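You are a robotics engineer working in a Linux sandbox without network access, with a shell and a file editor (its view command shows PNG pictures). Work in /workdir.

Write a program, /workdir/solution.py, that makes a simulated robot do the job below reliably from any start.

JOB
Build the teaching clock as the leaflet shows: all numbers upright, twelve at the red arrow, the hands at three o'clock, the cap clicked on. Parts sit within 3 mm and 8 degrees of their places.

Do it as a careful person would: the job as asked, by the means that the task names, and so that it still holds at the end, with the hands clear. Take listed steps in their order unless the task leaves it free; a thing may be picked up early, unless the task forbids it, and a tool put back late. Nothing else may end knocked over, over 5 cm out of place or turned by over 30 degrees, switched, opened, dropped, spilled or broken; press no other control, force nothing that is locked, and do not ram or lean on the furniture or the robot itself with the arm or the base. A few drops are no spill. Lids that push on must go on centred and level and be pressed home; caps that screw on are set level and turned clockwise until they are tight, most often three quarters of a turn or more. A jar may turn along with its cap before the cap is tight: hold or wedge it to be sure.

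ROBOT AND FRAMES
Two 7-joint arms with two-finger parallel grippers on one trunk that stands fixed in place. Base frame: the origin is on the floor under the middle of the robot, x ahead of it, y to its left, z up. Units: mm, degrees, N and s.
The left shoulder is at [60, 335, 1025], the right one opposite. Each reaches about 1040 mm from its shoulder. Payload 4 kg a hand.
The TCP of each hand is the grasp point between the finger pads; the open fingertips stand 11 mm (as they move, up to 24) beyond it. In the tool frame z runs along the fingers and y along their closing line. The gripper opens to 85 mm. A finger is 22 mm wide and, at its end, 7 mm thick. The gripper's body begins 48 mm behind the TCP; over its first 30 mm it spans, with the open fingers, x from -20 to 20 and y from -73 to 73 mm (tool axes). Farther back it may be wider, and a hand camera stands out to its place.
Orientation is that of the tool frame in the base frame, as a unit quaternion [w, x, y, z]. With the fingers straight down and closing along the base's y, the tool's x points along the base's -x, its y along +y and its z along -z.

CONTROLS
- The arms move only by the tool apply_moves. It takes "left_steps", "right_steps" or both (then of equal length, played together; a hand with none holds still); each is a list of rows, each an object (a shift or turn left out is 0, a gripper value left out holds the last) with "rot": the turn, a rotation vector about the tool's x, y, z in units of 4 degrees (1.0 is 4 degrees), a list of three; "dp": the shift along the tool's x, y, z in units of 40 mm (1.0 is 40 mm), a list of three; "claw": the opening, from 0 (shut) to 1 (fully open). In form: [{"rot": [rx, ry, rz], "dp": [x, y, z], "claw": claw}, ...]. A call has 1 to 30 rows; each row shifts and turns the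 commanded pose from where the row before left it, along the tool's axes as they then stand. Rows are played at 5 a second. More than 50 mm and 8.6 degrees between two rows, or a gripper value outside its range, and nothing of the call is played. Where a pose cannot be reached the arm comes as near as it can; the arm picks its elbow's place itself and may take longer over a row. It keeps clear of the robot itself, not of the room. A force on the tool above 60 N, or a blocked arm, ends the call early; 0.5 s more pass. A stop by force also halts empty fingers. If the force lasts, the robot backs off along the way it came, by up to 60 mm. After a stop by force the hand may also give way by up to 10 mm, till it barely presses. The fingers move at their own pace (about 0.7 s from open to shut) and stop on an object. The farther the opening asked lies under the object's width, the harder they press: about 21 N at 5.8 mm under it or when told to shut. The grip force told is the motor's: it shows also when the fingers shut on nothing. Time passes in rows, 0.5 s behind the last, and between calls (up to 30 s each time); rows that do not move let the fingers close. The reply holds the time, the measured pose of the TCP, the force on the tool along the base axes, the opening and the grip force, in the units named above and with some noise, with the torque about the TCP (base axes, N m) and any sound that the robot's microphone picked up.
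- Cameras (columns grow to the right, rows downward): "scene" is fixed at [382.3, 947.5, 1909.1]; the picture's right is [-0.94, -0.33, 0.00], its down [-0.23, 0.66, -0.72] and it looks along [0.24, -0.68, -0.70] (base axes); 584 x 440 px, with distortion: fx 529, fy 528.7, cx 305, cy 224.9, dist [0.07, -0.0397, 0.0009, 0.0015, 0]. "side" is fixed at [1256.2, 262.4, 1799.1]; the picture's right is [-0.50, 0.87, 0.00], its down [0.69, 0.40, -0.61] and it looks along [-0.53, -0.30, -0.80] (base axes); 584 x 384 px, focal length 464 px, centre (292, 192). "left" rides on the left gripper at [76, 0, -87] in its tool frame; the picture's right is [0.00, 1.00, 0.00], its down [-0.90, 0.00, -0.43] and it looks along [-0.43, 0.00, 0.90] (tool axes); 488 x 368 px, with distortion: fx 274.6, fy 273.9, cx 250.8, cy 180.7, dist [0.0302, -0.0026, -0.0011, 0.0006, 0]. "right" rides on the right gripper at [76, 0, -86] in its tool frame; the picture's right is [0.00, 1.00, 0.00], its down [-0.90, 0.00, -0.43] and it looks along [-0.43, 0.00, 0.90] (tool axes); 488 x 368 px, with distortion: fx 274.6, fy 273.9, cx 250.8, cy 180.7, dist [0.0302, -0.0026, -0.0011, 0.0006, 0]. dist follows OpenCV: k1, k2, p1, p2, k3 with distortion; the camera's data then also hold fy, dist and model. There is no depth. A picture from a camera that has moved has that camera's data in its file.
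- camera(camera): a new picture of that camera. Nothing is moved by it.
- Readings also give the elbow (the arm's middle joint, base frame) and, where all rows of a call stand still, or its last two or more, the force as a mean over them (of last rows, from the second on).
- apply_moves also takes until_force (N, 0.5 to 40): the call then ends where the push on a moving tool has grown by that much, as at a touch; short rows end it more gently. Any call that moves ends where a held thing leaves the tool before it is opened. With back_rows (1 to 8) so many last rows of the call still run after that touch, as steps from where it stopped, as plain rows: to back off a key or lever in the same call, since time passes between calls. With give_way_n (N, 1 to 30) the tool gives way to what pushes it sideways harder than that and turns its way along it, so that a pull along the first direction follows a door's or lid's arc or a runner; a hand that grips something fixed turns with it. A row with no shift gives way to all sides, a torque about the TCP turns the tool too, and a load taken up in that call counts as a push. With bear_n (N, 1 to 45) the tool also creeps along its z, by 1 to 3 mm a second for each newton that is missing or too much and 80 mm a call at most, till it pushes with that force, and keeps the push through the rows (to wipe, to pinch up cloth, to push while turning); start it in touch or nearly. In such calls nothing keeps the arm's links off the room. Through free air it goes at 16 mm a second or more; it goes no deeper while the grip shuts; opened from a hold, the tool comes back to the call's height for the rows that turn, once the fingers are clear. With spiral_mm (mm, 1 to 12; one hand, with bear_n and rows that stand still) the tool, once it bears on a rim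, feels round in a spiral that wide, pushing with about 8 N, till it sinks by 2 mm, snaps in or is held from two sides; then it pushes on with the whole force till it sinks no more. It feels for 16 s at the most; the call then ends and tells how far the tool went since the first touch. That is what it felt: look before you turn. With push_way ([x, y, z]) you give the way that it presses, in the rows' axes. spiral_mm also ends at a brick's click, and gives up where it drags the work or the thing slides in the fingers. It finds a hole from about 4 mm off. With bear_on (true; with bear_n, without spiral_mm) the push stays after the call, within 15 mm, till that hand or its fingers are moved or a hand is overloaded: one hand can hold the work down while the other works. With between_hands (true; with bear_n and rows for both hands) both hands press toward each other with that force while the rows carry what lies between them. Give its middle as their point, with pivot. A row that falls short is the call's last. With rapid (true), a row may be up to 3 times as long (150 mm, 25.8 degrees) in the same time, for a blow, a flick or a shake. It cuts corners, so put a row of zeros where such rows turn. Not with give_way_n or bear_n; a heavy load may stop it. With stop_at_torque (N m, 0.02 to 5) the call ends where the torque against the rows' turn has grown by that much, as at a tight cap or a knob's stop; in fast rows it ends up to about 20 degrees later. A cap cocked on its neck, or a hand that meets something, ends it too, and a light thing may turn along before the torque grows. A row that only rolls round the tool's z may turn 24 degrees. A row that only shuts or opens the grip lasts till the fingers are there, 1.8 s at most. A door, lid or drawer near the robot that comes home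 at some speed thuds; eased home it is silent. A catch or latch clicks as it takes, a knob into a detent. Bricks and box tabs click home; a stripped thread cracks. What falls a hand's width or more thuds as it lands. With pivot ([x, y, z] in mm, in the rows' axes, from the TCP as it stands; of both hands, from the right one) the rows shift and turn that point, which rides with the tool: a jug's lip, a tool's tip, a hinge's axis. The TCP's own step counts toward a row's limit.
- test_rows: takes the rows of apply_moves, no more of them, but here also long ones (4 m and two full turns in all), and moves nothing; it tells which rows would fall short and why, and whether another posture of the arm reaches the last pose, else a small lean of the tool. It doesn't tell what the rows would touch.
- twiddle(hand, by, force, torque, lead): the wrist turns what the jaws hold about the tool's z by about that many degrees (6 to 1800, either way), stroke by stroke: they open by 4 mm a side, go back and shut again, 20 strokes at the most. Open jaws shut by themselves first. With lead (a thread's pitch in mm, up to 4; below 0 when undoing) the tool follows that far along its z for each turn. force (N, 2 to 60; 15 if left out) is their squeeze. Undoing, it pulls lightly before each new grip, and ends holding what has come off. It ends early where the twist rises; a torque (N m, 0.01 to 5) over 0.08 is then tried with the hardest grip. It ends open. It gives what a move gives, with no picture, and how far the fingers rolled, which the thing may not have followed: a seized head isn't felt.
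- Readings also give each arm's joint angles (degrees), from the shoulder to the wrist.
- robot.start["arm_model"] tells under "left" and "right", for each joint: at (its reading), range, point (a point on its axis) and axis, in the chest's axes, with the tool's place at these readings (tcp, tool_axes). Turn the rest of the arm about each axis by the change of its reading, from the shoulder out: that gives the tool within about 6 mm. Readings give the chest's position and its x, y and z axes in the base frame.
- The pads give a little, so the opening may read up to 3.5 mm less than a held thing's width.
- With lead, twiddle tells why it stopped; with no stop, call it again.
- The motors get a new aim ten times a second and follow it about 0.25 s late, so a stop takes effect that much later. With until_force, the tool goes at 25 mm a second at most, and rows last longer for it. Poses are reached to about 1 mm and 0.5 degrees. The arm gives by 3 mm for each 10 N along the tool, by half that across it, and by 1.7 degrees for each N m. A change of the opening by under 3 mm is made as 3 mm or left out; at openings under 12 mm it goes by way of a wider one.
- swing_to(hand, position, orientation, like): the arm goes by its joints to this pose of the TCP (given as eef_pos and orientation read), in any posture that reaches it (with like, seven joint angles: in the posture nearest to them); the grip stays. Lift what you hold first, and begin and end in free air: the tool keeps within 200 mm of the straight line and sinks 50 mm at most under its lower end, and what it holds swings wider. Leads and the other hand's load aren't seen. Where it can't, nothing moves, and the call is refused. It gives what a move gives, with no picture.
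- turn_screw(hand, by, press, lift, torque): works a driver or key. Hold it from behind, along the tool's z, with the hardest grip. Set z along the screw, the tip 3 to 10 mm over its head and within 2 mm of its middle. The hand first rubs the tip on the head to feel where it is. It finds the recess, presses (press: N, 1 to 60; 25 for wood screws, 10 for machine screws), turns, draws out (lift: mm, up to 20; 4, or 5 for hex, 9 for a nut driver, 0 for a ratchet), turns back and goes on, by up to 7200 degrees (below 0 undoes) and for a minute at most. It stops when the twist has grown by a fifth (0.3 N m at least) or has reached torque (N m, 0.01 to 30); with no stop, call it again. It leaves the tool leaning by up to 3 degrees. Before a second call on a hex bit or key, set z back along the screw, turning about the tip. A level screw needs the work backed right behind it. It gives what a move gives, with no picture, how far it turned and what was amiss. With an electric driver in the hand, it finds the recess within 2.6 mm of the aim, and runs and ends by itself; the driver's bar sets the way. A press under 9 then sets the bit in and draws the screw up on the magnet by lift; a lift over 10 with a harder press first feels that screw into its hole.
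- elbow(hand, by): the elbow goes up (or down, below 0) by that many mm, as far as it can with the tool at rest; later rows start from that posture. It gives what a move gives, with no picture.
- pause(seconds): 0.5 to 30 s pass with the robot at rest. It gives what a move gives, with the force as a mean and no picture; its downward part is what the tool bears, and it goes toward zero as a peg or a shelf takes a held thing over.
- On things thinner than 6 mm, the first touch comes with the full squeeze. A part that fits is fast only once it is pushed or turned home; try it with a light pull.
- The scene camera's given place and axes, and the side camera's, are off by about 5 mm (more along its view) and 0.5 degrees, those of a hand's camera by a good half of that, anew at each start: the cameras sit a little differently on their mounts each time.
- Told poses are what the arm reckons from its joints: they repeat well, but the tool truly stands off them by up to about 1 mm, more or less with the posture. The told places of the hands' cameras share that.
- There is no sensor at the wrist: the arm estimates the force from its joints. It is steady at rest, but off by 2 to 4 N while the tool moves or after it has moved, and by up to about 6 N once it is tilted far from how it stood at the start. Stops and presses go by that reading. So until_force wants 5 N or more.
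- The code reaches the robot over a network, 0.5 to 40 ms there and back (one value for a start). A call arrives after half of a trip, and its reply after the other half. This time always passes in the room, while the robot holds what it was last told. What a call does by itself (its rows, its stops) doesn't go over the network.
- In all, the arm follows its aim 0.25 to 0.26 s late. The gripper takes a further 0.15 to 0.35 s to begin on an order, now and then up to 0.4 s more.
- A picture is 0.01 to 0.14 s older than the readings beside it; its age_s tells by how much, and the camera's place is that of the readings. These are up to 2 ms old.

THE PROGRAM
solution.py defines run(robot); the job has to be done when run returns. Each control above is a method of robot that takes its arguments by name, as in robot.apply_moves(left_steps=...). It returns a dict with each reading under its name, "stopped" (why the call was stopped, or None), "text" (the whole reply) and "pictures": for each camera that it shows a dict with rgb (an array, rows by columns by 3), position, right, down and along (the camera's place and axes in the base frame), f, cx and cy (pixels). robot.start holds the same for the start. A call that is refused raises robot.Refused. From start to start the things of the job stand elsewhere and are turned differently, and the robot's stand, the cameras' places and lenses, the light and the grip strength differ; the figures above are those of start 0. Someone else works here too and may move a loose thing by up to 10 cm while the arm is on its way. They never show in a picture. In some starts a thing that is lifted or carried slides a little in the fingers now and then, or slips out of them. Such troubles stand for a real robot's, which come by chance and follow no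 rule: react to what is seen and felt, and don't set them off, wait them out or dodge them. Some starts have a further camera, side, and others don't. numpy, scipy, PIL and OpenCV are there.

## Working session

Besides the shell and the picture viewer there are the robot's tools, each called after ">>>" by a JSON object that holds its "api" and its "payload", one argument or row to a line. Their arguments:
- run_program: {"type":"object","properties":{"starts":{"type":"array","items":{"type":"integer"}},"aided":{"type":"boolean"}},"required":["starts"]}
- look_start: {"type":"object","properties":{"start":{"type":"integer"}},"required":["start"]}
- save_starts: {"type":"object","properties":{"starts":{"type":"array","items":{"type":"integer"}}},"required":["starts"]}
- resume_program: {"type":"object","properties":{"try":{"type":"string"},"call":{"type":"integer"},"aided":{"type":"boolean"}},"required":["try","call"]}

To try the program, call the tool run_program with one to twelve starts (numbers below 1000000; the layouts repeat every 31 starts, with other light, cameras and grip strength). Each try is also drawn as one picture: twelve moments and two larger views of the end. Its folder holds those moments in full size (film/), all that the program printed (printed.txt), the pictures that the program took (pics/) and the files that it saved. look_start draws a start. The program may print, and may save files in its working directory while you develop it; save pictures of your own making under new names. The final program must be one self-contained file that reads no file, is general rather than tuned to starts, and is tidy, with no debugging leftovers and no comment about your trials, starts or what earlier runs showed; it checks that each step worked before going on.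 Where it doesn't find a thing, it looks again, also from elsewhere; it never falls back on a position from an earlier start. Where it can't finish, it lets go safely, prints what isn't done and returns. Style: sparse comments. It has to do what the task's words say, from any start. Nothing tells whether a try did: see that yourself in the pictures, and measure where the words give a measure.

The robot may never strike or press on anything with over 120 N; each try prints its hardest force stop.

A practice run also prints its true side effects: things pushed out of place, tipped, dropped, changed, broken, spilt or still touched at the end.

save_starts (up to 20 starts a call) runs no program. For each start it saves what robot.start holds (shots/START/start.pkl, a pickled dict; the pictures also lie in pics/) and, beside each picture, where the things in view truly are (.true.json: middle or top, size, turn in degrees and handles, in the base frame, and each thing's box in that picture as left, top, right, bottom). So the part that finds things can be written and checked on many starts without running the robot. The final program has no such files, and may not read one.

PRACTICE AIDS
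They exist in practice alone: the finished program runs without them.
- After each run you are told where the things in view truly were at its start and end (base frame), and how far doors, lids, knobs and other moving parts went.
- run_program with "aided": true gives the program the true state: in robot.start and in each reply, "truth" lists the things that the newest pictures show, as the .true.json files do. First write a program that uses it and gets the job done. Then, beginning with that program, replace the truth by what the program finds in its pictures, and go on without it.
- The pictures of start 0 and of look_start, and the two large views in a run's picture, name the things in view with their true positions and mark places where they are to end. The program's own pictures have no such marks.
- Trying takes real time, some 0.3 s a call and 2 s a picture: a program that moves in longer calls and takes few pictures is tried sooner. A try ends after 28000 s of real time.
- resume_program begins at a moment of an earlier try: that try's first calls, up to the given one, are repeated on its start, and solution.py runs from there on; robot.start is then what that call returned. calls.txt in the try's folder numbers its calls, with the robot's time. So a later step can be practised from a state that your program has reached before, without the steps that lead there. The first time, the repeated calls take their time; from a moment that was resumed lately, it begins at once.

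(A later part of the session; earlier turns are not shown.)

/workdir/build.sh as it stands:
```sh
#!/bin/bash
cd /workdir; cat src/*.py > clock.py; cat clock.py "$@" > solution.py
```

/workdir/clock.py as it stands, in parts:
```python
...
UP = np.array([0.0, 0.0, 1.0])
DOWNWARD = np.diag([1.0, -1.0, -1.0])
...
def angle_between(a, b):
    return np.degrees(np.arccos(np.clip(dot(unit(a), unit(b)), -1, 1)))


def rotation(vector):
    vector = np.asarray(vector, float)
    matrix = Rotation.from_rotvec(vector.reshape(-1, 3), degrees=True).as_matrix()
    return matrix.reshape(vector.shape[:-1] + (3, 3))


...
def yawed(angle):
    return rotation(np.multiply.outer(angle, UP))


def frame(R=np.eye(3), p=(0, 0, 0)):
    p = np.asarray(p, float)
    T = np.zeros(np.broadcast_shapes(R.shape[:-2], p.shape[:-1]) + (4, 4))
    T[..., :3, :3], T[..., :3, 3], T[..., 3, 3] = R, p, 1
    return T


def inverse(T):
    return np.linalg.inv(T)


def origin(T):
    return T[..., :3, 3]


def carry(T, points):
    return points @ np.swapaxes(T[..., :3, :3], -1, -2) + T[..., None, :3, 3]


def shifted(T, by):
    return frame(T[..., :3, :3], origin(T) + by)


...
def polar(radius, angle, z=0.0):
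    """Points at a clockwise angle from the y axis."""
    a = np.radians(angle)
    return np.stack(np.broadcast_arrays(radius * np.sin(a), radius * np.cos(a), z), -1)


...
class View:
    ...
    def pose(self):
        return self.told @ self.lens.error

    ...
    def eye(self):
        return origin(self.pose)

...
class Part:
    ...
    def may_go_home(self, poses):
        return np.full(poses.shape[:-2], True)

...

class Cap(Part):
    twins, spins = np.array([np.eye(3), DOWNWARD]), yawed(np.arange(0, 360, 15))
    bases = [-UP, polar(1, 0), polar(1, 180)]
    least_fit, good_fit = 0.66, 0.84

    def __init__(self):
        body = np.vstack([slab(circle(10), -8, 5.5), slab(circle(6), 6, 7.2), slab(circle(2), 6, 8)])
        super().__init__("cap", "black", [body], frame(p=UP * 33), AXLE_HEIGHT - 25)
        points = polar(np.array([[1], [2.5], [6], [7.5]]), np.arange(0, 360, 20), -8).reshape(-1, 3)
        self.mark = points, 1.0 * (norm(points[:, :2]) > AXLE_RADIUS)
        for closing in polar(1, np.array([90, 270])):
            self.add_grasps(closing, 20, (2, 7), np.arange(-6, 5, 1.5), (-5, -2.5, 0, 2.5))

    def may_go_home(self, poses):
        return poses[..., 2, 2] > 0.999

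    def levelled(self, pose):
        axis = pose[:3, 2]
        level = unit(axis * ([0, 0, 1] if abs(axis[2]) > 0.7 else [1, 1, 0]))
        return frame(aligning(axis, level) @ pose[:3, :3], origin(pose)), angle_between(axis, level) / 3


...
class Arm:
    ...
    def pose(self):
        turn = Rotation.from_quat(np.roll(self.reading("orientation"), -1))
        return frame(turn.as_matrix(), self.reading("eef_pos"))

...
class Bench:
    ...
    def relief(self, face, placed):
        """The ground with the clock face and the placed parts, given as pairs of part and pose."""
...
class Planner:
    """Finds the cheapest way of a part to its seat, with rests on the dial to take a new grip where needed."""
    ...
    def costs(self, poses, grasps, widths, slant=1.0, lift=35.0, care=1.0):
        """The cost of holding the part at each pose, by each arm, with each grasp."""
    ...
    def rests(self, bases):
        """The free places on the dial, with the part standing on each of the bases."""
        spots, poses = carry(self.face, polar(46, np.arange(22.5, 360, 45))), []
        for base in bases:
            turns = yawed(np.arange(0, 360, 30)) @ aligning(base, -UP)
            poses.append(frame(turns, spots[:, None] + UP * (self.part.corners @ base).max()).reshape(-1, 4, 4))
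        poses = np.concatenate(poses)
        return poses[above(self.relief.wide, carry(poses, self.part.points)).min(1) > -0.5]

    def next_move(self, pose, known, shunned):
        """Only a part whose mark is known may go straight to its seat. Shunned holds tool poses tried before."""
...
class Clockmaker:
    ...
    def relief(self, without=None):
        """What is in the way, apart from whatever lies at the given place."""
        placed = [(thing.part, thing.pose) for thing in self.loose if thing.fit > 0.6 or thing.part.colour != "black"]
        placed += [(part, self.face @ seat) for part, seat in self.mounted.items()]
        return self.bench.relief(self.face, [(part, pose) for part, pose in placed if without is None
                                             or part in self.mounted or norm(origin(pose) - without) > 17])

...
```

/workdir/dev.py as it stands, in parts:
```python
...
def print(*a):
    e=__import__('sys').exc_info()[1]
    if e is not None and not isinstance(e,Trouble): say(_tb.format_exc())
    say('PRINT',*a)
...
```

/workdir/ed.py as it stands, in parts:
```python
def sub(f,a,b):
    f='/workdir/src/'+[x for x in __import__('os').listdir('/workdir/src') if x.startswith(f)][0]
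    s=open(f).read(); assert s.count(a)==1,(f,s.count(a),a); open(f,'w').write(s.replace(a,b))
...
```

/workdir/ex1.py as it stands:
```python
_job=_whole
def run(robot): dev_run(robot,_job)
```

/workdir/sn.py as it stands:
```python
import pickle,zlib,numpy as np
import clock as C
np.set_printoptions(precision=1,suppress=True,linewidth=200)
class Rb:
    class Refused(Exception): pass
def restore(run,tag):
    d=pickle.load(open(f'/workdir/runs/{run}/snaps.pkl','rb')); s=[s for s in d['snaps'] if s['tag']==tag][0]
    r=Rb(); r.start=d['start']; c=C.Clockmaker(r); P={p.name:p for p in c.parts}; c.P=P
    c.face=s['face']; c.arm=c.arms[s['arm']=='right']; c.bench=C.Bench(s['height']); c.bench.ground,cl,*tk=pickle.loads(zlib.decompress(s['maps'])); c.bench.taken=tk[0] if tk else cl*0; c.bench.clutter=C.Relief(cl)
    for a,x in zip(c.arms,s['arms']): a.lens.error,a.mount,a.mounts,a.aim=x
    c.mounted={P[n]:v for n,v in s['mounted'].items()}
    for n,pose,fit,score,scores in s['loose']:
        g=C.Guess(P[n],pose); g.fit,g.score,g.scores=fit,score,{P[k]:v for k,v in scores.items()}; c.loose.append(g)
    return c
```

```bash
cd /workdir && cat > t40.py <<'E'
from sn import *
import time
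for run in ('017_start67','017_start70','017_start71','017_start91'):
    c=restore(run,'end')
    ts=[t for t in c.loose if t.part.name=='cap']
    print(run, c.face[:3,3], [(C.origin(t.pose), t.pose[:3,2], round(t.fit,2)) for t in ts])
    t=max(ts,key=lambda t:t.fit); part=t.part
    pl=C.Planner(c.arms,part,c.face,c.relief(without=C.origin(t.pose)),c.bench.clutter)
    sources, seats = t.pose @ C.frame(part.spins), c.face @ part.seats
    take = pl.costs(sources, part.grasps, part.widths, slant=40) + part.risks
    home = pl.costs(seats, part.grasps, part.widths, lift=part.stroke + 12, care=2) + 0.5 * part.risks
    print(' take',take.min(),np.isfinite(take).sum(),'home',home.min(), 'direct',(take.min(0)+home).min())
    rests=pl.rests(part.bases); up=part.may_go_home(rests)
    there = pl.costs(rests, part.grasps, part.widths) + 0.5 * part.risks
    print(' rests',len(rests),up.sum(),'there up',there[up].min() if up.any() else None,'side',there[~up].min())
    print(' take->up',(take.min(0)+there[up]).min(),'take->side',(take.min(0)+there[~up]).min(),'side->up',(there[~up].min(0)+there[up].min(0)).min(),'side->home',(there[~up].min(0)+home.min(0)).min(), 'up->home',(there[up].min(0)+home.min(0)).min())
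E
python3 t40.py; grep -n "cap" runs/017_start70/dev.txt | head -12 | cut -c1-250
```

```text
017_start67 [619.5 111.3 870.8] [(array([631. , 495.1, 848.4]), array([ 0.9, -0.4,  0. ]), np.float64(0.56)), (array([792.5, 124.1, 849.3]), array([0., 1., 0.]), np.float64(0.68)), (array([ 695.6, -328.4,  859.5]), array([ 0., -1.,  0.]), np.float64(0.82))]
 take 5.98719808413624 76 home 0.07716871935020797 direct inf
 rests 142 48 there up 0.13719326523269892 side 0.07717331704948172
 take->up inf take->side 6.573802691941359 side->up inf side->home 4.519906445685372 up->home 0.2743818258527482
017_start70 [615.   91.3 872. ] [(array([789.8, 125.5, 853.5]), array([-0., -1., -0.]), np.float64(0.58)), (array([ 706.4, -269.5,  910.2]), array([ 0.9, -0.4, -0. ]), np.float64(0.57)), (array([781.9, 225.5, 858.1]), array([1. , 0.1, 0. ]), np.float64(0.57)), (array([ 855.7, -227.9,  867.3]), array([-1. ,  0.2,  0. ]), np.float64(0.51)), (array([ 737. , -339.6,  860.4]), array([ 0.2, -1. ,  0. ]), np.float64(0.97))]
 take 0.5472964097605844 374 home 0.07717225912524461 direct inf
 rests 144 48 there up 0.13718963831960018 side 0.0771697668770448
 take->up inf take->side 0.8058653398672788 side->up inf side->home 4.527015730086312 up->home 0.27438019357390986
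017_start71 [628.3  49.3 871.1] [(array([780.6, 176.9, 864.9]), array([1., 0., 0.]), np.float64(0.71)), (array([313.2, 535.5, 881.4]), array([-0.4,  0.9, -0. ]), np.float64(0.71)), (array([ 780.7, -299.2,  857.9]), array([-0.,  0., -1.]), np.float64(1.02))]
 take 0.8151019011671281 1968 home 0.07716861731814695 direct inf
 rests 140 48 there up 0.13718822193581393 side 0.077168380421895
 take->up inf take->side 6.121831859687534 side->up inf side->home 4.5609468662175985 up->home 0.2743767450442489
017_start91 [685.1  51.2 871.1] [(array([829.2,  80.7, 863.3]), array([ 0.1,  1. , -0. ]), np.float64(0.5)), (array([831.3, 150. , 859.9]), array([-0.1,  1. ,  0. ]), np.float64(0.73)), (array([ 733.6, -402.9,  857.4]), array([-0.,  0., -1.]), np.float64(1.01))]
 take 0.3577835883041358 3308 home 0.20217011078279845 direct inf
 rests 142 48 there up 0.13718908417795028 side 0.07716922675195881
 take->up inf take->side 5.3914113940835815 side->up inf side->home 4.5412290536794515 up->home 0.5656139737844541
3:[60 #44] stock block 2 1.15 [566. 435. 871.] | block 3 0.91 [ 689. -225.  872.] | hour hand 0.84 [680. 330. 862.] | block 1 0.93 [597. -88. 872.] | block 6 1.11 [ 641. -289.  867.] | block 5 0.90 [730. 366. 869.] | block 4 0.82 [695. 550. 866.] | b
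126:[552 #370] near cap 1.18 [ 737. -340.  861.]
198:[701 #493] ===== cap (resume call 493)
199:[707 #497] inspect cap 0.97 1.20 True 0 [ 736.9 -339.7  860.4] tilt 90 ('black', array([ 736.6, -339.6,  861. ]))
200:[707 #497] PRINT The cap needs another try: no grasp is free and within reach.
201:[716 #502] inspect cap 0.94 1.15 True 0 [ 736.8 -339.7  860.4] tilt 90 ('black', array([ 736.9, -339.7,  860.4]))
202:[716 #502] PRINT The cap needs another try: no grasp is free and within reach.
203:[726 #508] inspect cap 0.96 1.20 True 0 [ 736.8 -339.6  860.4] tilt 90 ('black', array([ 736.8, -339.7,  860.4]))
204:[726 #508] PRINT The cap needs another try: no grasp is free and within reach.
205:[738 #516] inspect cap 0.95 1.15 True 0 [ 736.8 -339.7  860.6] tilt 90 ('black', array([ 736.8, -339.6,  860.4]))
206:[738 #516] PRINT The cap needs another try: no grasp is free and within reach.
207:[750 #523] inspect cap 0.94 1.17 True 0 [ 737.1 -339.5  860.5] tilt 90 ('black', array([ 736.8, -339.7,  860.6]))
```

```bash
cd /workdir && for s in 36 39 40 60; do echo "== $s"; awk '/===== cap/{f=1} f' runs/016_start$s/dev.txt | cut -c1-200 | head -24; done
```

```text
== 36
[833 #589] ===== cap (resume call 589)
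[838 #593] inspect cap 0.91 1.04 False 1 [ 694.9 -329.3  859.1] tilt 90 ('black', array([ 698. , -329.8,  854.1]))
[838 #593] PLAN cap right w20 tilt 90 lean 20->20 cost 18.9 tip [ 0.   0.  -1.5] rest
[844 #595] hover 0.62 [-0.   0.6  0.  -0.  -0.   0. ]
[860 #606] held 0.94 [-0.  -0.5  0.2  0.   0.   0.1] open 19.90
[860 #606] face True [ 0.2 -0.7  0.1]
[861 #608] held 0.92 [-0.1  0.  -0.   0.   0.   0.1] open 19.90
[861 #608] near face None
[862 #610] held 0.76 [ 0.1 -0.1  0.2  0.   0.  -0. ] open 19.90
[862 #610] face True [-0.  -0.1 -0. ]
[864 #612] held 0.94 [-0.2  0.1 -0.2  0.   0.   0. ] open 19.90
[864 #612] near face None
[874 #619] inspect cap 0.96 1.14 True 0 [574.8 131.1 880.5] tilt 90 ('black', array([575.8, 130.5, 879.7]))
[874 #619] PLAN cap left w20 tilt 90 lean 3->0 cost 7.9 tip [-0.  5. -3.] rest
[884 #622] hover 0.85 [ 0.2  0.3 -0.   0.   0.   0. ]
[894 #632] held 0.72 [-0.  -0.2  0.5  0.  -0.1 -0. ] open 19.90
[894 #632] face True [-0.4  1.2 -0.5]
[895 #634] held 0.82 [-0.1 -0.1  0.5  0.  -0.1 -0. ] open 19.90
[895 #634] near face [ 0.1 -0.3  0.4  0.   0.   0. ]
[904 #641] inspect cap 0.97 1.12 True 0 [576.2 129.7 880.3] tilt 90 ('black', array([576.5, 130.8, 879.8]))
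[904 #641] PLAN cap left w20 tilt 90 lean 1->0 cost 7.8 tip [-0.  5. -3.] rest
[908 #643] hover 0.87 [ 0.5 -0.2 -0.  -0.   0.  -0. ]
[917 #653] held 0.83 [-0.1 -0.   0.4  0.  -0.1 -0. ] open 19.50
[917 #653] face True [-0.   0.3  0. ]
== 39
[1154 #797] ===== cap (resume call 797)
[1164 #803] inspect cap 1.00 1.23 True 0 [ 736.9 -340.   859.6] tilt 90 ('black', array([ 737.3, -339.6,  859.5]))
[1164 #803] PLAN cap right w20 tilt 90 lean 10->10 cost 8.5 tip [-0.   2.5 -1.1] rest
[1172 #806] hover 0.98 [ 0.   0.6 -0.  -0.  -0.   0. ]
[1185 #814] held 0.93 [-2.9  0.7  0.9 -0.  -0.   0. ] open 19.60
[1185 #814] face True [-0.2 -0.1 -0. ]
[1187 #816] held 0.92 [-0.   0.1 -0.1 -0.  -0.   0. ] open 19.60
[1187 #816] near face [-0.3  0.7  0.   0.  -0.   0.1]
[1198 #823] inspect cap 0.81 1.04 True 0 [595.8 134.3 880. ] tilt 90 ('black', array([594.6, 135.1, 880. ]))
[1198 #823] PLAN cap left w20 tilt 90 lean 6->0 cost 8.0 tip [-0.   2.5 -3. ] rest
[1208 #827] hover 0.97 [ 0.2  0.  -0.   0.   0.  -0. ]
[1218 #835] held 0.90 [-0.1 -0.   0.1  0.  -0.1  0. ] open 20.00
[1218 #835] face True [ 0.1  0.2 -0.4]
[1219 #837] held 0.89 [-0.1 -0.1  0.1  0.  -0.  -0.1] open 20.00
[1219 #837] near face [-0.1 -0.5  0.5 -0.   0.   0. ]
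[1231 #846] inspect cap 0.98 1.10 False 1 [598.1 133.  880.8] tilt 90 ('black', array([596.9, 135.2, 879.6]))
[1231 #846] PLAN cap left w20 tilt 90 lean 11->10 cost 8.0 tip [-0.   2.5 -3.4] rest
[1238 #848] hover 0.93 [ 0.2  0.2 -0.  -0.   0.  -0. ]
[1248 #858] held 0.85 [-0.1 -0.   0.7 -0.  -0.2  0. ] open 20.00
[1248 #858] face True [ 0.4 -0.1  0. ]
[1249 #860] held 0.88 [-0.1 -0.   0.1 -0.  -0.2  0. ] open 20.00
[1249 #860] near face [-0.3  0.   0.1  0.  -0.   0. ]
[1258 #867] inspect cap 0.68 0.68 False 1 [599.7 135.9 881.2] tilt 27 ('black', array([597.8, 134.9, 879.9]))
[1258 #867] PLAN cap left w20 tilt 27 lean 17->10 cost 4.1 tip [ 0.  -0.4 -2.5] rest
== 40
[625 #481] ===== cap (resume call 481)
[633 #485] inspect cap 1.02 1.29 True 0 [ 779.6 -297.9  857.5] tilt 180 ('black', array([ 778.2, -296.5,  863.9]))
[633 #485] PLAN cap right w20 tilt 180 lean 50->40 cost 14.2 tip [ 0.   0.  -1.5] rest
[638 #487] hover 0.12 [-1.6  1.6 -0.  -0.  -0.  -0. ]
[638 #487] hover2 0.85 [-0.3 -0.9  0.   0.   0.  -0. ]
[652 #497] held 0.93 [ 0.2  0.   0.1 -0.  -0.1 -0. ] open 19.20
[652 #497] face True [-0.2 -0.9  0.1]
[653 #499] held 0.90 [ 0.  -0.  -0.  -0.  -0.1 -0. ] open 19.20
[653 #499] near face [ 0.6 -0.2 -0.   0.   0.   0.2]
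[663 #506] inspect cap 0.95 1.17 True 0 [610.3  15.5 880.3] tilt 90 ('black', array([609.7,  12.4, 880.2]))
[663 #506] PLAN cap left w20 tilt 90 lean 4->0 cost 8.4 tip [-0.   2.5  3. ] rest
[674 #510] hover 0.85 [ 0.1 -0.5  0.  -0.  -0.  -0. ]
[688 #523] held 0.88 [-0.  -0.2 -0.3 -0.   0.   0. ] open 19.60
[688 #523] face True [-0.7  0.8 -0.6]
[689 #525] held 0.94 [ 0.  -0.  -0.  -0.   0.1  0. ] open 19.60
[689 #525] near face [ 0.2 -0.1  0.2  0.   0.  -0.1]
[701 #534] inspect cap 0.90 1.11 True 0 [611.3  11.9 880.3] tilt 90 ('black', array([611.1,  11.8, 880.9]))
[701 #534] PLAN cap right w20 tilt 90 lean 6->0 cost 8.0 tip [-0.   2.5 -3. ] rest
[710 #537] hover 0.87 [ 0.3  0.4 -0.  -0.   0.   0. ]
[721 #547] held 0.70 [-0.2  0.  -0.6 -0.  -0.1  0. ] open 20.00
[721 #547] face True [0.1 0.3 0.6]
[723 #549] held 0.77 [-0.  -0.2  0.5  0.  -0.1  0. ] open 20.00
[723 #549] near face [-0.1 -0.3  0.   0.   0.  -0. ]
[742 #562] inspect cap 0.69 0.69 False 1 [636.1 -11.1 881.7] tilt 27 ('black', array([634.8,  -9.9, 880.6]))
== 60
[1727 #1145] ===== cap (resume call 1145)
[1734 #1149] inspect cap 1.00 1.27 True 0 [ 733.9 -403.4  858.3] tilt 180 ('black', array([ 733.2, -402.6,  857.3]))
[1734 #1149] PLAN cap right w20 tilt 180 lean 60->30 cost 15.9 tip [-0.   2.2 -3.2] rest
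[1739 #1151] hover 0.10 [-1.8 -1.5 -0.   0.  -0.  -0. ]
[1739 #1151] hover2 0.83 [-0.5  1.1  0.  -0.   0.   0. ]
[1753 #1161] held 0.91 [ 0.3 -0.3  0.5  0.  -0.   0. ] open 19.30
[1753 #1161] face True [-0.4  0.2 -0. ]
[1754 #1163] held 0.87 [ 0.1 -0.1  0.1  0.  -0.   0. ] open 19.30
[1754 #1163] near face [-0.  -0.4  0.  -0.   0.  -0.2]
[1764 #1170] inspect cap 0.92 1.14 True 0 [642.6  73.  880.6] tilt 90 ('black', array([642.1,  70.1, 879.8]))
[1764 #1170] PLAN cap left w20 tilt 90 lean 0->0 cost 7.9 tip [-0.  5.  3.] rest
[1773 #1173] hover 0.91 [-0.9 -0.3  0.  -0.  -0.   0. ]
[1785 #1183] held 0.92 [ 0.  0. -0.  0.  0.  0.] open 19.60
[1785 #1183] face True [-0.7 -0.2  0. ]
[1786 #1185] held 0.97 [0. 0. 0. 0. 0. 0.] open 19.60
[1786 #1185] near face [-0.8  0.8 -0.3  0.   0.  -0.1]
[1796 #1192] inspect cap 0.75 0.96 True 0 [642.1  33.  882.2] tilt 90 ('black', array([642.5,  34.5, 880.6]))
[1796 #1192] PLAN cap left w20 tilt 90 lean 0->0 cost 7.8 tip [-0.  5. -3.] rest
[1800 #1194] hover 0.90 [ 1.2  3.  -0.  -0.   0.  -0. ]
[1810 #1203] held 0.92 [-0.1  0.2 -1.9  0.  -6.1  0. ] open 19.60
[1810 #1203] face True [ 0.8 -0.1 -0.1]
[1812 #1205] held 0.84 [-0.1  0.2  0.2  0.  -0.1 -0. ] open 19.60
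[1812 #1205] near face [-0.1 -0.4  1.5  0.   0.   0.1]
[1821 #1212] inspect cap 0.72 0.72 False 1 [667.9  96.4 882.8] tilt 28 ('black', array([666.8,  95.1, 884.7]))
```

```bash
cd /workdir && grep -h -A14 -E "PLAN cap .* tilt (8|9)[0-9] .*(seat|final)" runs/01[0-6]*/dev.txt | grep -E "PLAN|insert|held|PRINT|seated|spiral|bear|press" | cut -c1-170 | head -50; grep -l -E "PLAN cap .* tilt (8|9)[0-9] .*(seat|final)" runs/*/dev.txt; cat dev.py | head -120
```

```text
# ======== development harness
import pickle as _pickle, time as _time, traceback as _tb, builtins as _bi
np.set_printoptions(precision=1,suppress=True,linewidth=200)
_LOG=[]; _TXT=[]; _STATE={}
def _clock():
    c=_STATE.get('c'); return c.link.readings['clock'] if c else 0
def say(*a):
    _TXT.append(f'[{_clock():.0f} #{len(_LOG)}] '+' '.join(f'{x:.2f}' if isinstance(x,(float,np.floating)) else str(x) for x in a))
def print(*a):
    e=__import__('sys').exc_info()[1]
    if e is not None and not isinstance(e,Trouble): say(_tb.format_exc())
    say('PRINT',*a)
class _Spy:
    def __init__(s,robot): s.r=robot; s.start=robot.start; s.Refused=robot.Refused
    def __getattr__(s,n):
        def f(**k):
            try: r=getattr(s.r,n)(**k)
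            except s.Refused as e: _LOG.append((n,k,str(e))); say('  refused',n,str(e)[:200]); raise
            _LOG.append((n,k,r))
            if r.get('stopped') and 'as much as was asked' not in r['stopped']: say('  stop:',r['stopped'][:150])
            for line in r['text'].split('\n'):
                if not line.startswith(('left_','right_','chest','clock:','stopped','taken','left joints','right joints')): say('  text:',line[:120])
            return r
        return f
def _wrap(cls,name,after):
    old=getattr(cls,name)
    def new(self,*a,**k):
        before=dict(self.__dict__); r=old(self,*a,**k); after(self,r,before,*a,**k); return r
    setattr(cls,name,new)
def _note(self,*w):
    if w[0]=='plan':
        _,name,m,t,total=w; A=m.source@m.grasp; B=m.target@m.grasp
        say('PLAN',name,m.arm.side,'w%.0f tilt %.0f lean %.0f->%.0f cost %.1f'%(m.width,angle_between(t.pose[:3,2],UP),angle_between(A[:3,2],-UP),angle_between(B[:3,2],-UP),total),'tip',carry(m.grasp,np.array([[0,0,24.]]))[0],'FINAL' if m.final else 'rest')
    else: say(*w)
Clockmaker.note=_note
_wrap(Clockmaker,'see_face',lambda s,r,b,*a: say('face',r,offset(s.face,b['face'])[[0,1,5]]))
_wrap(Clockmaker,'see_held',lambda s,r,b,*a: say('held',r,offset(s.held[1],b['held'][1]),'open',s.arm.opening))
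_wrap(Clockmaker,'inspect',lambda s,r,b,*a: say('inspect',*((r.part.name,r.fit,r.score,r.read,len(r.open),origin(r.pose),'tilt %.0f'%angle_between(r.pose[:3,2],UP)) if r else (None,)),a))
_wrap(Clockmaker,'calibrate_camera',lambda s,r,b: say('calib',s.arm.side,offset(s.face,np.eye(4)),offset(s.arm.lens.error,np.eye(4))))
_wrap(Clockmaker,'things_in',lambda s,r,b,*a,**k: r and say('near' if k else 'stock',' | '.join('%s %.2f %s'%(t.part.name,t.score,origin(t.pose).round()) for t in r)))
import zlib as _zlib
_SNAPS=[]
def _snap(c,tag):
    _SNAPS.append(dict(tag=tag,call=len(_LOG),face=c.face.copy(),arm=c.arm.side,height=c.bench.height,
        maps=_zlib.compress(_pickle.dumps((c.bench.ground,c.bench.clutter.exact,c.bench.taken)),1),
        arms=[(a.lens.error.copy(),a.mount.copy(),list(a.mounts),a.aim.copy()) for a in c.arms],
        mounted={p.name:s for p,s in c.mounted.items()},
        loose=[(t.part.name,t.pose.copy(),t.fit,t.score,{p.name:v for p,v in t.scores.items()}) for t in c.loose]))
    say('=====',tag,'(resume call %d)'%len(_LOG))
_mount=Clockmaker.mount
def _mount2(self,part):
    if part not in self.mounted: _snap(self,part.name)
    return _mount(self,part)
Clockmaker.mount=_mount2
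def _restore(spy,run,tag):
    d=_pickle.load(open(f'/workdir/runs/{run}/snaps.pkl','rb')); s=[s for s in d['snaps'] if s['tag']==tag][0]
    now=spy.start; spy.start=d['start']; c=Clockmaker(spy); P={p.name:p for p in c.parts}
    c.link.readings=now if 'clock' in now else spy.pause(seconds=0.5)
    c.face=s['face']; c.arm=c.arms[s['arm']=='right']; c.bench=Bench(s['height']); c.bench.ground,cl,c.bench.taken=_pickle.loads(_zlib.decompress(s['maps'])); c.bench.clutter=Relief(cl)
    for a,x in zip(c.arms,s['arms']): a.lens.error,a.mount,a.mounts,a.aim=x
    c.mounted={P[n]:v for n,v in s['mounted'].items()}
    for n,pose,fit,score,scores in s['loose']:
        g=Guess(P[n],pose); g.fit,g.score,g.scores=fit,score,{P[k]:v for k,v in scores.items()}; c.loose.append(g)
    return c
def dev_run(robot,job,resume=None):
    spy=_Spy(robot); c=_restore(spy,*resume) if resume else Clockmaker(spy); _STATE['c']=c; t0=_time.time()
    try: job(c)
    except Exception: say(_tb.format_exc()); _bi.print(_tb.format_exc()[-900:])
    finally:
        if c.face is not None: _snap(c,'end')
        say('END real %.0f'%(_time.time()-t0))
        open('dev.txt','w').write('\n'.join(_TXT)+'\n')
        _pickle.dump(dict(start=spy.start,snaps=_SNAPS),open('snaps.pkl','wb'))
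        _pickle.dump(dict(start=spy.start,log=_LOG,lens=[a.lens.error for a in c.arms],face=c.face),open('log.pkl','wb'))
_review=Clockmaker.review
def _review2(self):
    say('----- review'); _review(self)
Clockmaker.review=_review2
_Trouble=Trouble
def _whole(c):
    for step in (c.build,c.clear_away):
        try: step()
        except MISHAPS as t:
            print('Stopped:',t); say(_tb.format_exc())
    m=('missing',[p.name for p in c.parts if p not in c.mounted],'capped',c.capped,'retries',sum('PRINT' in t for t in _TXT)); say('RESULT',*m); _bi.print(*m)
```

```bash
cd /workdir && cat ed.py && cat src/a_geom.py | sed -n 1,123p
```

```text
def sub(f,a,b):
    f='/workdir/src/'+[x for x in __import__('os').listdir('/workdir/src') if x.startswith(f)][0]
    s=open(f).read(); assert s.count(a)==1,(f,s.count(a),a); open(f,'w').write(s.replace(a,b))
def cut(f,a,b,new):
    f='/workdir/src/'+[x for x in __import__('os').listdir('/workdir/src') if x.startswith(f)][0]
    s=open(f).read(); assert s.count(a)==1,(f,s.count(a),a); i=s.index(a); j=len(s) if b is None else s.index(b,i+1); open(f,'w').write(s[:i]+new+s[j:])
"""Builds the teaching clock in the leaflet's order: blocks 1 to 12, hour hand, minute hand, cap.

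Poses are 4 x 4 matrices in the base frame; lengths are in mm and angles in degrees.
"""
from copy import copy

import cv2
import numpy as np
from scipy.optimize import least_squares
from scipy.spatial import ConvexHull
from scipy.spatial.transform import Rotation

UP = np.array([0.0, 0.0, 1.0])
DOWNWARD = np.diag([1.0, -1.0, -1.0])

# The clock face. Its frame lies on the dial, with y toward twelve.
BENCH_HEIGHT = 850.0
FACE_RADIUS, FACE_HEIGHT, DIAL_RADIUS = 124.0, 21.0, 73.2
POCKET_RING, POCKET_DEPTH = 94.4, 10.0
AXLE_RADIUS, AXLE_HEIGHT = 4.0, 34.5
BOARD_SIZE, BOARD_HEIGHT = np.array([226.0, 262.0]), 9.0

# The hand: how far the fingertips stand beyond the TCP, the full opening, and the opening beyond a part's width.
FINGERTIP, FULL_OPENING = 24.0, 85.0
LEEWAY = 11.0


class Trouble(Exception):
    """A step did not work out."""


class Lost(Trouble):
    """A part is nowhere to be seen."""


MISHAPS = (Trouble, ValueError, cv2.error)


# ---------------------------------------------------------------- geometry

def norm(v):
    return np.linalg.norm(v, axis=-1)


def unit(v):
    return v / np.maximum(norm(v), 1e-9)[..., None]


def dot(a, b):
    return (a * b).sum(-1)


def wrap(angle):
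    return (angle + 180) % 360 - 180


def angle_between(a, b):
    return np.degrees(np.arccos(np.clip(dot(unit(a), unit(b)), -1, 1)))


def rotation(vector):
    vector = np.asarray(vector, float)
    matrix = Rotation.from_rotvec(vector.reshape(-1, 3), degrees=True).as_matrix()
    return matrix.reshape(vector.shape[:-1] + (3, 3))


def rotvec(matrix):
    return Rotation.from_matrix(matrix.reshape(-1, 3, 3)).as_rotvec(degrees=True).reshape(matrix.shape[:-1])


def yawed(angle):
    return rotation(np.multiply.outer(angle, UP))


def frame(R=np.eye(3), p=(0, 0, 0)):
    p = np.asarray(p, float)
    T = np.zeros(np.broadcast_shapes(R.shape[:-2], p.shape[:-1]) + (4, 4))
    T[..., :3, :3], T[..., :3, 3], T[..., 3, 3] = R, p, 1
    return T


def inverse(T):
    return np.linalg.inv(T)


def origin(T):
    return T[..., :3, 3]


def carry(T, points):
    return points @ np.swapaxes(T[..., :3, :3], -1, -2) + T[..., None, :3, 3]


def shifted(T, by):
    return frame(T[..., :3, :3], origin(T) + by)


def nudged(T, step):
    """T shifted by step[:3] and turned about its own origin by step[3:]."""
    return frame(rotation(step[..., 3:]) @ T[..., :3, :3], origin(T) + step[..., :3])


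def offset(T, reference):
    """The step that nudges the reference onto T."""
    turn = rotvec(T[..., :3, :3] @ np.swapaxes(reference[..., :3, :3], -1, -2))
    return np.concatenate([origin(T) - origin(reference), turn], -1)


def aligning(a, b):
    """The least rotation that takes direction a to direction b."""
    return rotation(unit(np.cross(a, b) + [1e-7, 0, 0]) * angle_between(a, b)[..., None])


def polar(radius, angle, z=0.0):
    """Points at a clockwise angle from the y axis."""
    a = np.radians(angle)
    return np.stack(np.broadcast_arrays(radius * np.sin(a), radius * np.cos(a), z), -1)


def lattice(*axes):
    return np.stack(np.meshgrid(*axes, indexing="ij"), -1).astype(float)
```

```bash
cd /workdir && cat src/e_see.py
```

```text
# ---------------------------------------------------------------- the parts in pictures

COMPASS = polar(1, np.arange(0, 360, 11.25))[:, :2]


def colour_masks(rgb):
    """Sorts the pixels by their colour as against the wood's."""
    logs = np.log(cv2.GaussianBlur(rgb, (0, 0), 0.7) + 4)
    red, blue = logs[..., 0] - logs[..., 1], logs[..., 2] - logs[..., 1]
    woody = (red > 0.1) & (red < 0.5) & (blue < -0.2) & (blue > -0.7) & (logs[..., 1] > 4.2)
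    wood = np.median(logs[woody], 0) if woody.sum() > 500 else np.log([175, 135, 90])
    red, blue, light = red - wood[0] + wood[1], blue - wood[2] + wood[1], logs[..., 0] - wood[0]
    warmth = blue + 2 * red
    return {"red": (red > 0.2) & ((warmth > 1.05) | (warmth > 0.6) & (light > -0.15)),
            "yellow": (warmth < -0.24) & (blue < -0.1) & (red > -0.17),
            "green": (warmth < -0.3) & (red < -0.17) & (blue < 0.25),
            "blue": ((blue > 0.55) | (blue > 0.4) & (red < -0.36)) & (warmth > -0.6),
            "black": (light < -0.35) & (blue < 0.6) & (abs(warmth) < 0.35) & (blue - 0.35 * light > 0.38),
            "wood": (abs(warmth) < 0.2) & (blue < 0.17) & (blue > -0.5) & (light > -0.9)}


class Blob:
    """A patch of one colour in a view."""

    def __init__(self, view, outline):
        self.view, self.hull = view, cv2.convexHull(outline)[:, 0]
        moments = cv2.moments(self.hull)
        self.middle = np.array([moments["m10"], moments["m01"]]) / moments["m00"]
        self.extent = (self.hull @ COMPASS.T).max(0) + 0.5
        self.ray = unit(view.pose[:3, :3] @ view.rays(self.middle))
        self.spot = view.ground(self.middle, BENCH_HEIGHT + 20)
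        self.area = moments["m00"] * (dot(self.spot - view.eye, view.pose[:3, 2]) / view.focal) ** 2
        self.whole = (self.hull.min() > 1 and (self.hull < np.subtract(view.size, 2)).all()
                      and not view.hidden[self.hull[:, 1], self.hull[:, 0]].any())


def blobs(view, colour):
    mask = cv2.morphologyEx(view.masks[colour].astype(np.uint8), cv2.MORPH_CLOSE, np.ones((3, 3)))
    if colour == "black":
        mask = cv2.morphologyEx(mask, cv2.MORPH_OPEN, np.ones((5, 5)))
    outlines = cv2.findContours(mask, cv2.RETR_EXTERNAL, cv2.CHAIN_APPROX_SIMPLE)[0]
    found = [Blob(view, outline) for outline in outlines if cv2.contourArea(outline) > 60]
    least, most = (200, 750) if colour == "black" else (400, 3000)
    return [blob for blob in found if blob.whole and least < blob.area < most]


def meeting(patches):
    """Where the rays through the blobs meet."""
    level = 0.01 * np.outer(UP, UP)
    across = np.array([np.eye(3) - np.outer(blob.ray, blob.ray) for blob in patches])
    pulls = sum(a @ blob.view.eye for a, blob in zip(across, patches))
    return np.linalg.solve(across.sum(0) + level, pulls + level @ UP * (BENCH_HEIGHT + 20))


def pixel_motion(view, points, centre, normals):
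    """The points' places along the normals in the picture, and their change with a step of the part."""
    pose = view.pose
    local = (points - origin(pose)) @ pose[:3, :3]
    slope = dot(local[..., :2], normals) / local[..., 2]
    way = np.concatenate([np.broadcast_to(normals, local[..., :2].shape), -slope[..., None]], -1) @ pose[:3, :3].T
    way *= view.focal / local[..., 2:]
    change = np.concatenate([way, np.radians(np.cross(points - centre, way))], -1)
    return slope * view.focal + normals @ (view.centre + view.drift), change


def rough_poses(part, patches):
    """The few poses, out of many first guesses, whose outlines best fill the blobs."""
    standing = np.array([aligning(base, -UP) for base in part.bases[:3]])
    turns = (yawed(np.arange(0, 360, 30))[:, None] @ standing).reshape(-1, 3, 3)
    turns = np.concatenate([turns, Rotation.random(30, random_state=0).as_matrix()])
    poses = frame(turns, meeting(patches) - turns @ part.middle)
    for softness in np.geomspace(6, 1, 14):
        corners, errors, changes = carry(poses, part.corners), [], []
        for blob in patches:
            outermost = (blob.view.project(corners) @ COMPASS.T).argmax(1)
            points = np.take_along_axis(corners, outermost[..., None], 1)
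            place, change = pixel_motion(blob.view, points, origin(poses)[:, None], COMPASS)
            errors.append(blob.extent - place)
            changes.append(change)
        errors, changes = np.concatenate(errors, 1), np.concatenate(changes, 1)
        errors -= np.median(errors, 1, keepdims=True).clip(-1.2, 0.6)
        weighted = np.swapaxes(changes / (1 + (errors[..., None] / softness) ** 2), 1, 2)
        steps = np.linalg.solve(weighted @ changes + 0.15 * np.eye(6), weighted @ errors[..., None])
        poses = nudged(poses, steps[..., 0])
    misfit, chosen = np.log1p(errors ** 2).mean(1), []
    alike = frame(part.twins[:, None] @ part.spins).reshape(-1, 4, 4)
    for pose in poses[misfit.argsort()][:np.sum(misfit < misfit.min() + 0.5)]:
        if all(norm(offset(other @ alike, pose)).min() > 12 for other in chosen):
            chosen.append(pose)
    resting = frame(turns[:18], meeting(patches))[[0, *range(1, 18, 3)]] if isinstance(part, Cap) else []
    return [*chosen[:3], *resting]


def outline_points(part, pose, view):
    """Points on the part's outline in a view, in its own frame, with the outward normals in the picture."""
    flats = [view.project(carry(pose, piece)).astype(np.float32) for piece in part.pieces]
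    rings = [cv2.convexHull(flat, returnPoints=False)[:, 0] for flat in flats]
    points, normals = [], []
    for piece, flat, ring in zip(part.pieces, flats, rings):
        others = [f[r] for f, r in zip(flats, rings) if f is not flat]
        for a, b in zip(ring, np.roll(ring, -1)):
            edge = flat[b] - flat[a]
            count = min(int(norm(edge) / 2.5 + 0.4), 60)
            for share in (np.arange(count) + 0.5) / max(count, 1):
                pixel = tuple(map(float, flat[a] + share * edge))
                if all(cv2.pointPolygonTest(other, pixel, True) < -2.5 for other in others):
                    points.append(piece[a] + share * (piece[b] - piece[a]))
                    normals.append(unit(np.array([edge[1], -edge[0]])))
    points, normals = np.reshape(points, (-1, 3)), np.reshape(normals, (-1, 2))
    _, y, z = carry(inverse(view.tool) @ pose, points).T
    off_pads = (abs(y) < view.opening / 2 - 1.8) | (z > FINGERTIP + 1)
    return points[off_pads], normals[off_pads]


def contrast(view, pixels, normals):
    """How sharply the picture changes across the pixels, from 0 to 1."""
    inner, outer = (np.log(sample(view.rgb, pixels + step * normals) + 25) for step in (-1.3, 1.3))
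    return np.nan_to_num(np.tanh(norm(outer - inner) / 0.45))


def find_edges(view, colour, pixels, normals, search):
    """How far out along each normal the colour ends, or any edge lies if no colour is given.

    Not a number where no clear edge is near.
    """
    steps = np.arange(-search - 2, search + 2.1, 0.5)
    strips = pixels[:, None] + steps[:, None] * normals[:, None]
    if colour is None:
        sharp = contrast(view, strips, normals[:, None])
        peaks = (sharp[:, 4:-4] >= np.maximum(sharp[:, 3:-5], sharp[:, 5:-3])) & (sharp[:, 4:-4] > 0.25)
        fall = peaks * (2 + sharp[:, 4:-4] - 0.1 * abs(steps[4:-4]))
    else:
        inside = (-2 * np.log(sample(view.rgb, strips)[..., 0] + 10) if colour == "black"
                  else sample(view.masks[colour].astype(np.float32), strips))
        fall = np.nan_to_num(inside[:, :-8] + inside[:, 2:-6] - inside[:, 6:-2] - inside[:, 8:])
    best = (fall - 0.03 * abs(steps[4:-4])).argmax(1)
    shift, clear = steps[4:-4][best], fall[np.arange(len(best)), best] > 1.3
    across = np.arange(-3, 3.1, 0.5)
    for _ in range(2):
        strips = pixels[:, None] + (shift[:, None] + across)[..., None] * normals[:, None]
        rgb = sample(view.rgb, strips) ** 2 / 255
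        inner, outer = rgb[:, :2].mean(1, keepdims=True), rgb[:, -2:].mean(1, keepdims=True)
        share = dot(rgb - outer, inner - outer) / (dot(inner - outer, inner - outer) + 1)
        distinct = norm(inner - outer)[:, 0] > 8
        shift = shift + distinct * np.nan_to_num(0.5 * share.clip(0, 1).sum(1) - 3.25)
    return np.where(clear & (distinct | (colour is None)), shift, np.nan)


def numeral_misfit(block, pose, view):
    """Rows of the number's misfit and of its change with a step of the block, scaled like an edge's."""
    flat, ink = block.mark
    points = carry(pose, flat)
    around = view.project(points) + np.array([[0, 0], [1, 0], [0, 1], [-1, 0], [0, -1]])[:, None]
    grey = sample(view.rgb, around)[..., int(block.colour == "red")]
    if facing(block, pose, view.eye) < 0.3 or not np.isfinite(grey).all():
        return np.zeros((0, 7))
    rows = np.c_[-grey[0], pixel_motion(view, points, origin(pose), (grey[1:3] - grey[3:]).T / 2)[1]]
    shading = np.c_[np.ones(len(flat)), flat[:, :2]]
    basis = np.c_[ink[:, None] * shading, shading]
    shares = np.linalg.lstsq(basis, rows, rcond=None)[0]
    rows, depth = rows - basis @ shares, -shares[0, 0]
    return rows / (2 * depth) if depth > max(0.8 * rows[:, 0].std(), 4) else rows[:0]


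def refine(part, guess, views, doubt=(9, 9, 9, 30, 30, 30), axes=np.eye(3), read=False, close=False):
    """Fits the outline, and a number that has been read, to the views; gives the share of it on an edge too.

    Doubt is that of the guess, along and about the axes. A close guess takes any edge, whatever its colour.
    Several views may drift a little against each other, as the arms' readings are not exact.
    """
    trust = np.kron(np.eye(2), axes) / np.asarray(doubt, float)
    trust, pose = trust @ trust.T, guess
    for search in (5, 4, 3, 3, 2) if close else (10, 7, 5, 3, 3, 2):
        pull, stiffness, edges, merits = -trust @ offset(pose, guess), trust, [], []
        for view in views:
            points, normals = outline_points(part, pose, view)
            points = carry(pose, points)
            pixels = view.project(points)
            errors = find_edges(view, None if close else part.colour, pixels, normals, search)
            unseen = view.obscured(points)
            if part.colour in view.taken:
                unseen |= sample(view.taken[part.colour], pixels) > 0
            found, errors = np.isfinite(errors) & ~unseen, np.nan_to_num(errors)
            weights = found / (1 + (errors / (0.3 * search)) ** 2)
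            changes = pixel_motion(view, points, origin(pose), normals)[1]
            pull, stiffness = pull + changes.T * weights @ errors, stiffness + changes.T * weights @ changes
            if read and isinstance(part, Block):
                rows = numeral_misfit(part, pose, view)
                pull, stiffness = pull + rows[:, 0] @ rows[:, 1:], stiffness + rows[:, 1:].T @ rows[:, 1:]
            edges.append((view, normals, weights, errors, changes))
            merits += list(found * np.exp(-errors ** 2 / 2) + 0.5 * unseen)
        step = np.linalg.solve(stiffness, pull)
        pose = nudged(pose, step)
        for view, normals, weights, errors, changes in edges if len(views) > 1 else []:
            left_over = normals.T * weights @ (errors - changes @ step) - 5 * view.drift
            view.drift = view.drift + np.linalg.solve(normals.T * weights @ normals + 5 * np.eye(2), left_over)
    return pose, sum(merits) / max(len(merits), 1)


def facing(part, poses, eyes):
    """The cosine of the angle at which the marked face is seen."""
    middle = part.mark[0].mean(0)
    return dot(poses[..., :3, :3] @ unit(middle), unit(eyes - carry(poses, middle[None])[..., 0, :]))


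def legibility(part, poses, views):
    """How well the mark shows at each pose, and how squarely its face was seen."""
    points, ink = part.mark
    shifts = lattice(*[np.linspace(-1.2, 1.2, 5)] * 2, [0]).reshape(-1, 1, 1, 3)
    wanted, total, weight = unit(ink - ink.mean()), 0, 0
    for view in views:
        grey = view.colours(carry(poses, points + shifts))[..., int(part.colour == "red")]
        grey = grey / grey.mean(-1, keepdims=True) - 1
        match = (grey @ wanted / np.hypot(norm(grey), 0.06 * len(ink) ** 0.5)).max(0)
        free = view.obscured(carry(poses, points[::5])).mean(-1) < 0.15
        shown = (facing(part, poses, view.eye) - 0.15).clip(0) * np.isfinite(match) * free
        total, weight = total + shown * np.nan_to_num(match), weight + shown
    return total / (weight + 0.03), weight


def in_fingers(part, guess, view):
    """The pose of a held part and how well it fits. If it slides between the pads, it is most likely downward."""
    closing = view.tool[:3, 1]
    across = unit(np.cross(closing, -UP))
    axes = np.column_stack([across, closing, np.cross(across, closing)])

    def fitted(start):
        pose, fit = refine(part, start, [view], (0.25, 0.5, 0.7, 0.5, 0.4, 0.7), axes, read=True, close=True)
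        match = legibility(part, pose[None], [view])[0][0] if isinstance(part, Block) else 0
        return fit + 0.3 * max(match, 0) - norm(offset(pose, guess)) / 100, fit, pose

    best = fitted(guess)
    if best[1] < 0.65:
        shifts, trials = lattice(np.arange(-6, 7), [0], np.arange(-4, 11)).reshape(-1, 3), []
        for turn in lattice((-6, 0, 6), np.arange(-30, 31, 6), (-5, 0, 5)).reshape(-1, 3):
            turned = nudged(guess, np.r_[0, 0, 0, axes @ turn])
            points, normals = outline_points(part, turned, view)
            pixels = view.project(carry(turned, points) + (shifts @ axes.T)[:, None])
            sharp = contrast(view, pixels, normals).mean(1) - norm(shifts * [3, 0, 1]) / 100
            trials.append((sharp.max() - norm(turn * [2, 1, 2]) / 200, shifted(turned, axes @ shifts[sharp.argmax()])))
        for _, start in sorted(trials, key=lambda trial: -trial[0])[:4]:
            slid = fitted(start)
            best = slid if slid[0] > best[0] + 0.08 else best
    return best[2], best[1]


def settle(part, guess, views, read=False):
    """Refines a pose, taking it as resting on a face where that fits about as well."""
    pose, fit = refine(part, guess, views, read=read)
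    level, tilt = part.levelled(pose)
    if tilt < 10:
        level, level_fit = refine(part, level, views, (9, 9, 9, 0.001, 0.001, 30), read=read)
        if level_fit > fit - 0.06 or tilt < 3.5:
            return level, level_fit + 0.04
    return pose, fit


class Guess:
    """Where a loose part is thought to be."""

    def __init__(self, part, pose):
        self.part, self.pose = part, pose
        self.fit, self.score, self.scores = 0.0, 1.0, {part: 1.0}

    @property
    def middle(self):
        return carry(self.pose, self.part.middle[None])[0]


class Sighting(Guess):
    """A part's pose as the views show it. Until its mark is read, it may be any of the open twins."""

    def __init__(self, part, guess, views):
        super().__init__(part, guess)
        self.read, self.open, views = True, [], [copy(view) for view in views]
        self.pose, self.fit = settle(part, guess, views)
        self.score = self.fit
        if part.mark is not None:
            twins = self.pose @ frame(part.twins)
            if isinstance(part, Cap):
                twins[1] = settle(part, twins[1], views)[0]
            match, shown = legibility(part, twins, views)
            self.read = match.max() > max(0.68, np.sort(match)[-2] + 0.06)
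            odds = match if self.read else match - 2 * shown * (match < 0.5) - 0.02 * abs(twins[:, 2, 2])
            self.pose, self.fit = settle(part, twins[odds.argmax()], views, self.read)
            self.open = [] if self.read else twins[(shown < 0.25) | (match > 0.5)]
            self.score = self.fit + (0.4 * max(match.max() - 0.3, 0) if self.read or len(self.open) else -0.2)


def identify(parts, patches, views):
    """The likeliest sighting of the blobs, with the scores of all the parts that they might be."""
    sightings = [Sighting(part, pose, views) for part in parts for pose in rough_poses(part, patches)]
    best = max(sightings, key=lambda sighting: sighting.score)
    best.scores = {part: max(s.score for s in sightings if s.part is part) for part in parts}
    return best
```

```bash
cd /workdir && python3 - <<'E'
from ed import *
sub('d_','''class Cap(Part):
    twins, spins = np.array([np.eye(3), DOWNWARD]), yawed(np.arange(0, 360, 15))
    bases = [-UP, polar(1, 0), polar(1, 180)]
''','''class Cap(Part):
    """Set down aslant on its rim, it settles upright."""

    twins, spins = np.array([np.eye(3), DOWNWARD]), yawed(np.arange(0, 360, 15))
    bases = rotation(np.outer([0, 90, -90, 25, -25], [1, 0, 0])) @ -UP
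''')
sub('d_','return poses[..., 2, 2] > 0.999','return poses[..., 2, 2] > 0.85')
sub('h_','''"""The free places on the dial, with the part standing on each of the bases."""
        spots, poses = carry(self.face, polar(46, np.arange(22.5, 360, 45))), []''','''"""The free places on the dial, with the part on each of the bases; 1 mm low, to leave a margin."""
        spots, poses = carry(self.face, polar(46, np.arange(22.5, 360, 45), -1)), []''')
sub('h_','.min(1) > -0.5]','.min(1) > -1.5]')
E
./build.sh dev.py ex1.py; cat > t41.py <<'E'
from sn import *
import time
def plan(c,part,pose,sh=[]):
    t0=time.time()
    pl=C.Planner(c.arms,part,c.face,c.relief(without=C.origin(pose)),c.bench.clutter)
    m=pl.next_move(pose,True,sh)
    A=m.source@m.grasp; B=m.target@m.grasp
    print('  ',m.arm.side,'FINAL' if m.final else 'rest','cost %.1f tilt %.0f->%.0f lean %.0f->%.0f'%(pl.total,C.angle_between(pose[:3,2],C.UP),C.angle_between(m.target[:3,2],C.UP),C.angle_between(A[:3,2],-C.UP),C.angle_between(B[:3,2],-C.UP)),C.carry(m.grasp,np.array([[0,0,24.]]))[0],'at',C.origin(C.inverse(c.face)@m.target),'%.1fs'%(time.time()-t0))
    return m
if __name__=='__main__':
  for run in ('017_start67','017_start70','017_start71','017_start91'):
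    c=restore(run,'end')
    t=max([t for t in c.loose if t.part.name=='cap'],key=lambda t:t.fit); part=t.part; pose=t.pose
    c.loose.remove(t); print(run)
    for i in range(5):
        m=plan(c,part,pose)
        if m.final: break
        pose=C.shifted(m.target,0.5*C.UP)
        if pose[2,2]>0.8: pose=C.frame(np.eye(3),np.r_[pose[:2,3],c.face[2,3]+8])
E
python3 t41.py
```

```text
017_start67
   right rest cost 15.4 tilt 90->90 lean 20->20 [-0.   2.3  5.4] at [-42.5 -17.6   9. ] 2.8s
   left rest cost 5.7 tilt 90->25 lean 20->45 [-0.   2.3  2.1] at [ 17.6 -42.5  10.5] 2.8s
   left FINAL cost 0.4 tilt 0->0 lean 0->0 [ 0.  0. -5.] at [ 0.  0. 33.] 0.5s
017_start70
   right rest cost 9.4 tilt 90->90 lean 11->10 [-0.   2.5  3.4] at [-17.6 -42.5   9. ] 3.0s
   left rest cost 5.6 tilt 90->25 lean 20->45 [-0.   2.3  2.1] at [ 17.6 -42.5  10.5] 3.1s
   left FINAL cost 0.4 tilt 0->0 lean 0->0 [ 0.  0. -5.] at [ 0.  0. 33.] 0.5s
017_start71
   right rest cost 15.7 tilt 180->90 lean 50->40 [ 0.  0. -3.] at [-42.5 -17.6   9. ] 2.9s
   left rest cost 5.6 tilt 90->25 lean 20->45 [-0.   2.3  2.1] at [-42.5 -17.6  10.5] 3.0s
   left FINAL cost 0.4 tilt 0->0 lean 0->0 [ 0.  0. -5.] at [ 0.  0. 33.] 0.4s
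017_start91
   right rest cost 18.2 tilt 180->90 lean 60->30 [-0.   2.2 -4.8] at [-17.6 -42.5   9. ] 2.4s
   left rest cost 9.0 tilt 90->90 lean 0->0 [-0.  5.  3.] at [ 17.6 -42.5   9. ] 2.5s
   right rest cost 5.8 tilt 90->25 lean 20->45 [-0.   2.3  2.1] at [-17.6 -42.5  10.5] 2.5s
   left FINAL cost 0.8 tilt 0->0 lean 10->10 [ 0.  0. -3.] at [ 0.  0. 33.] 0.4s
```

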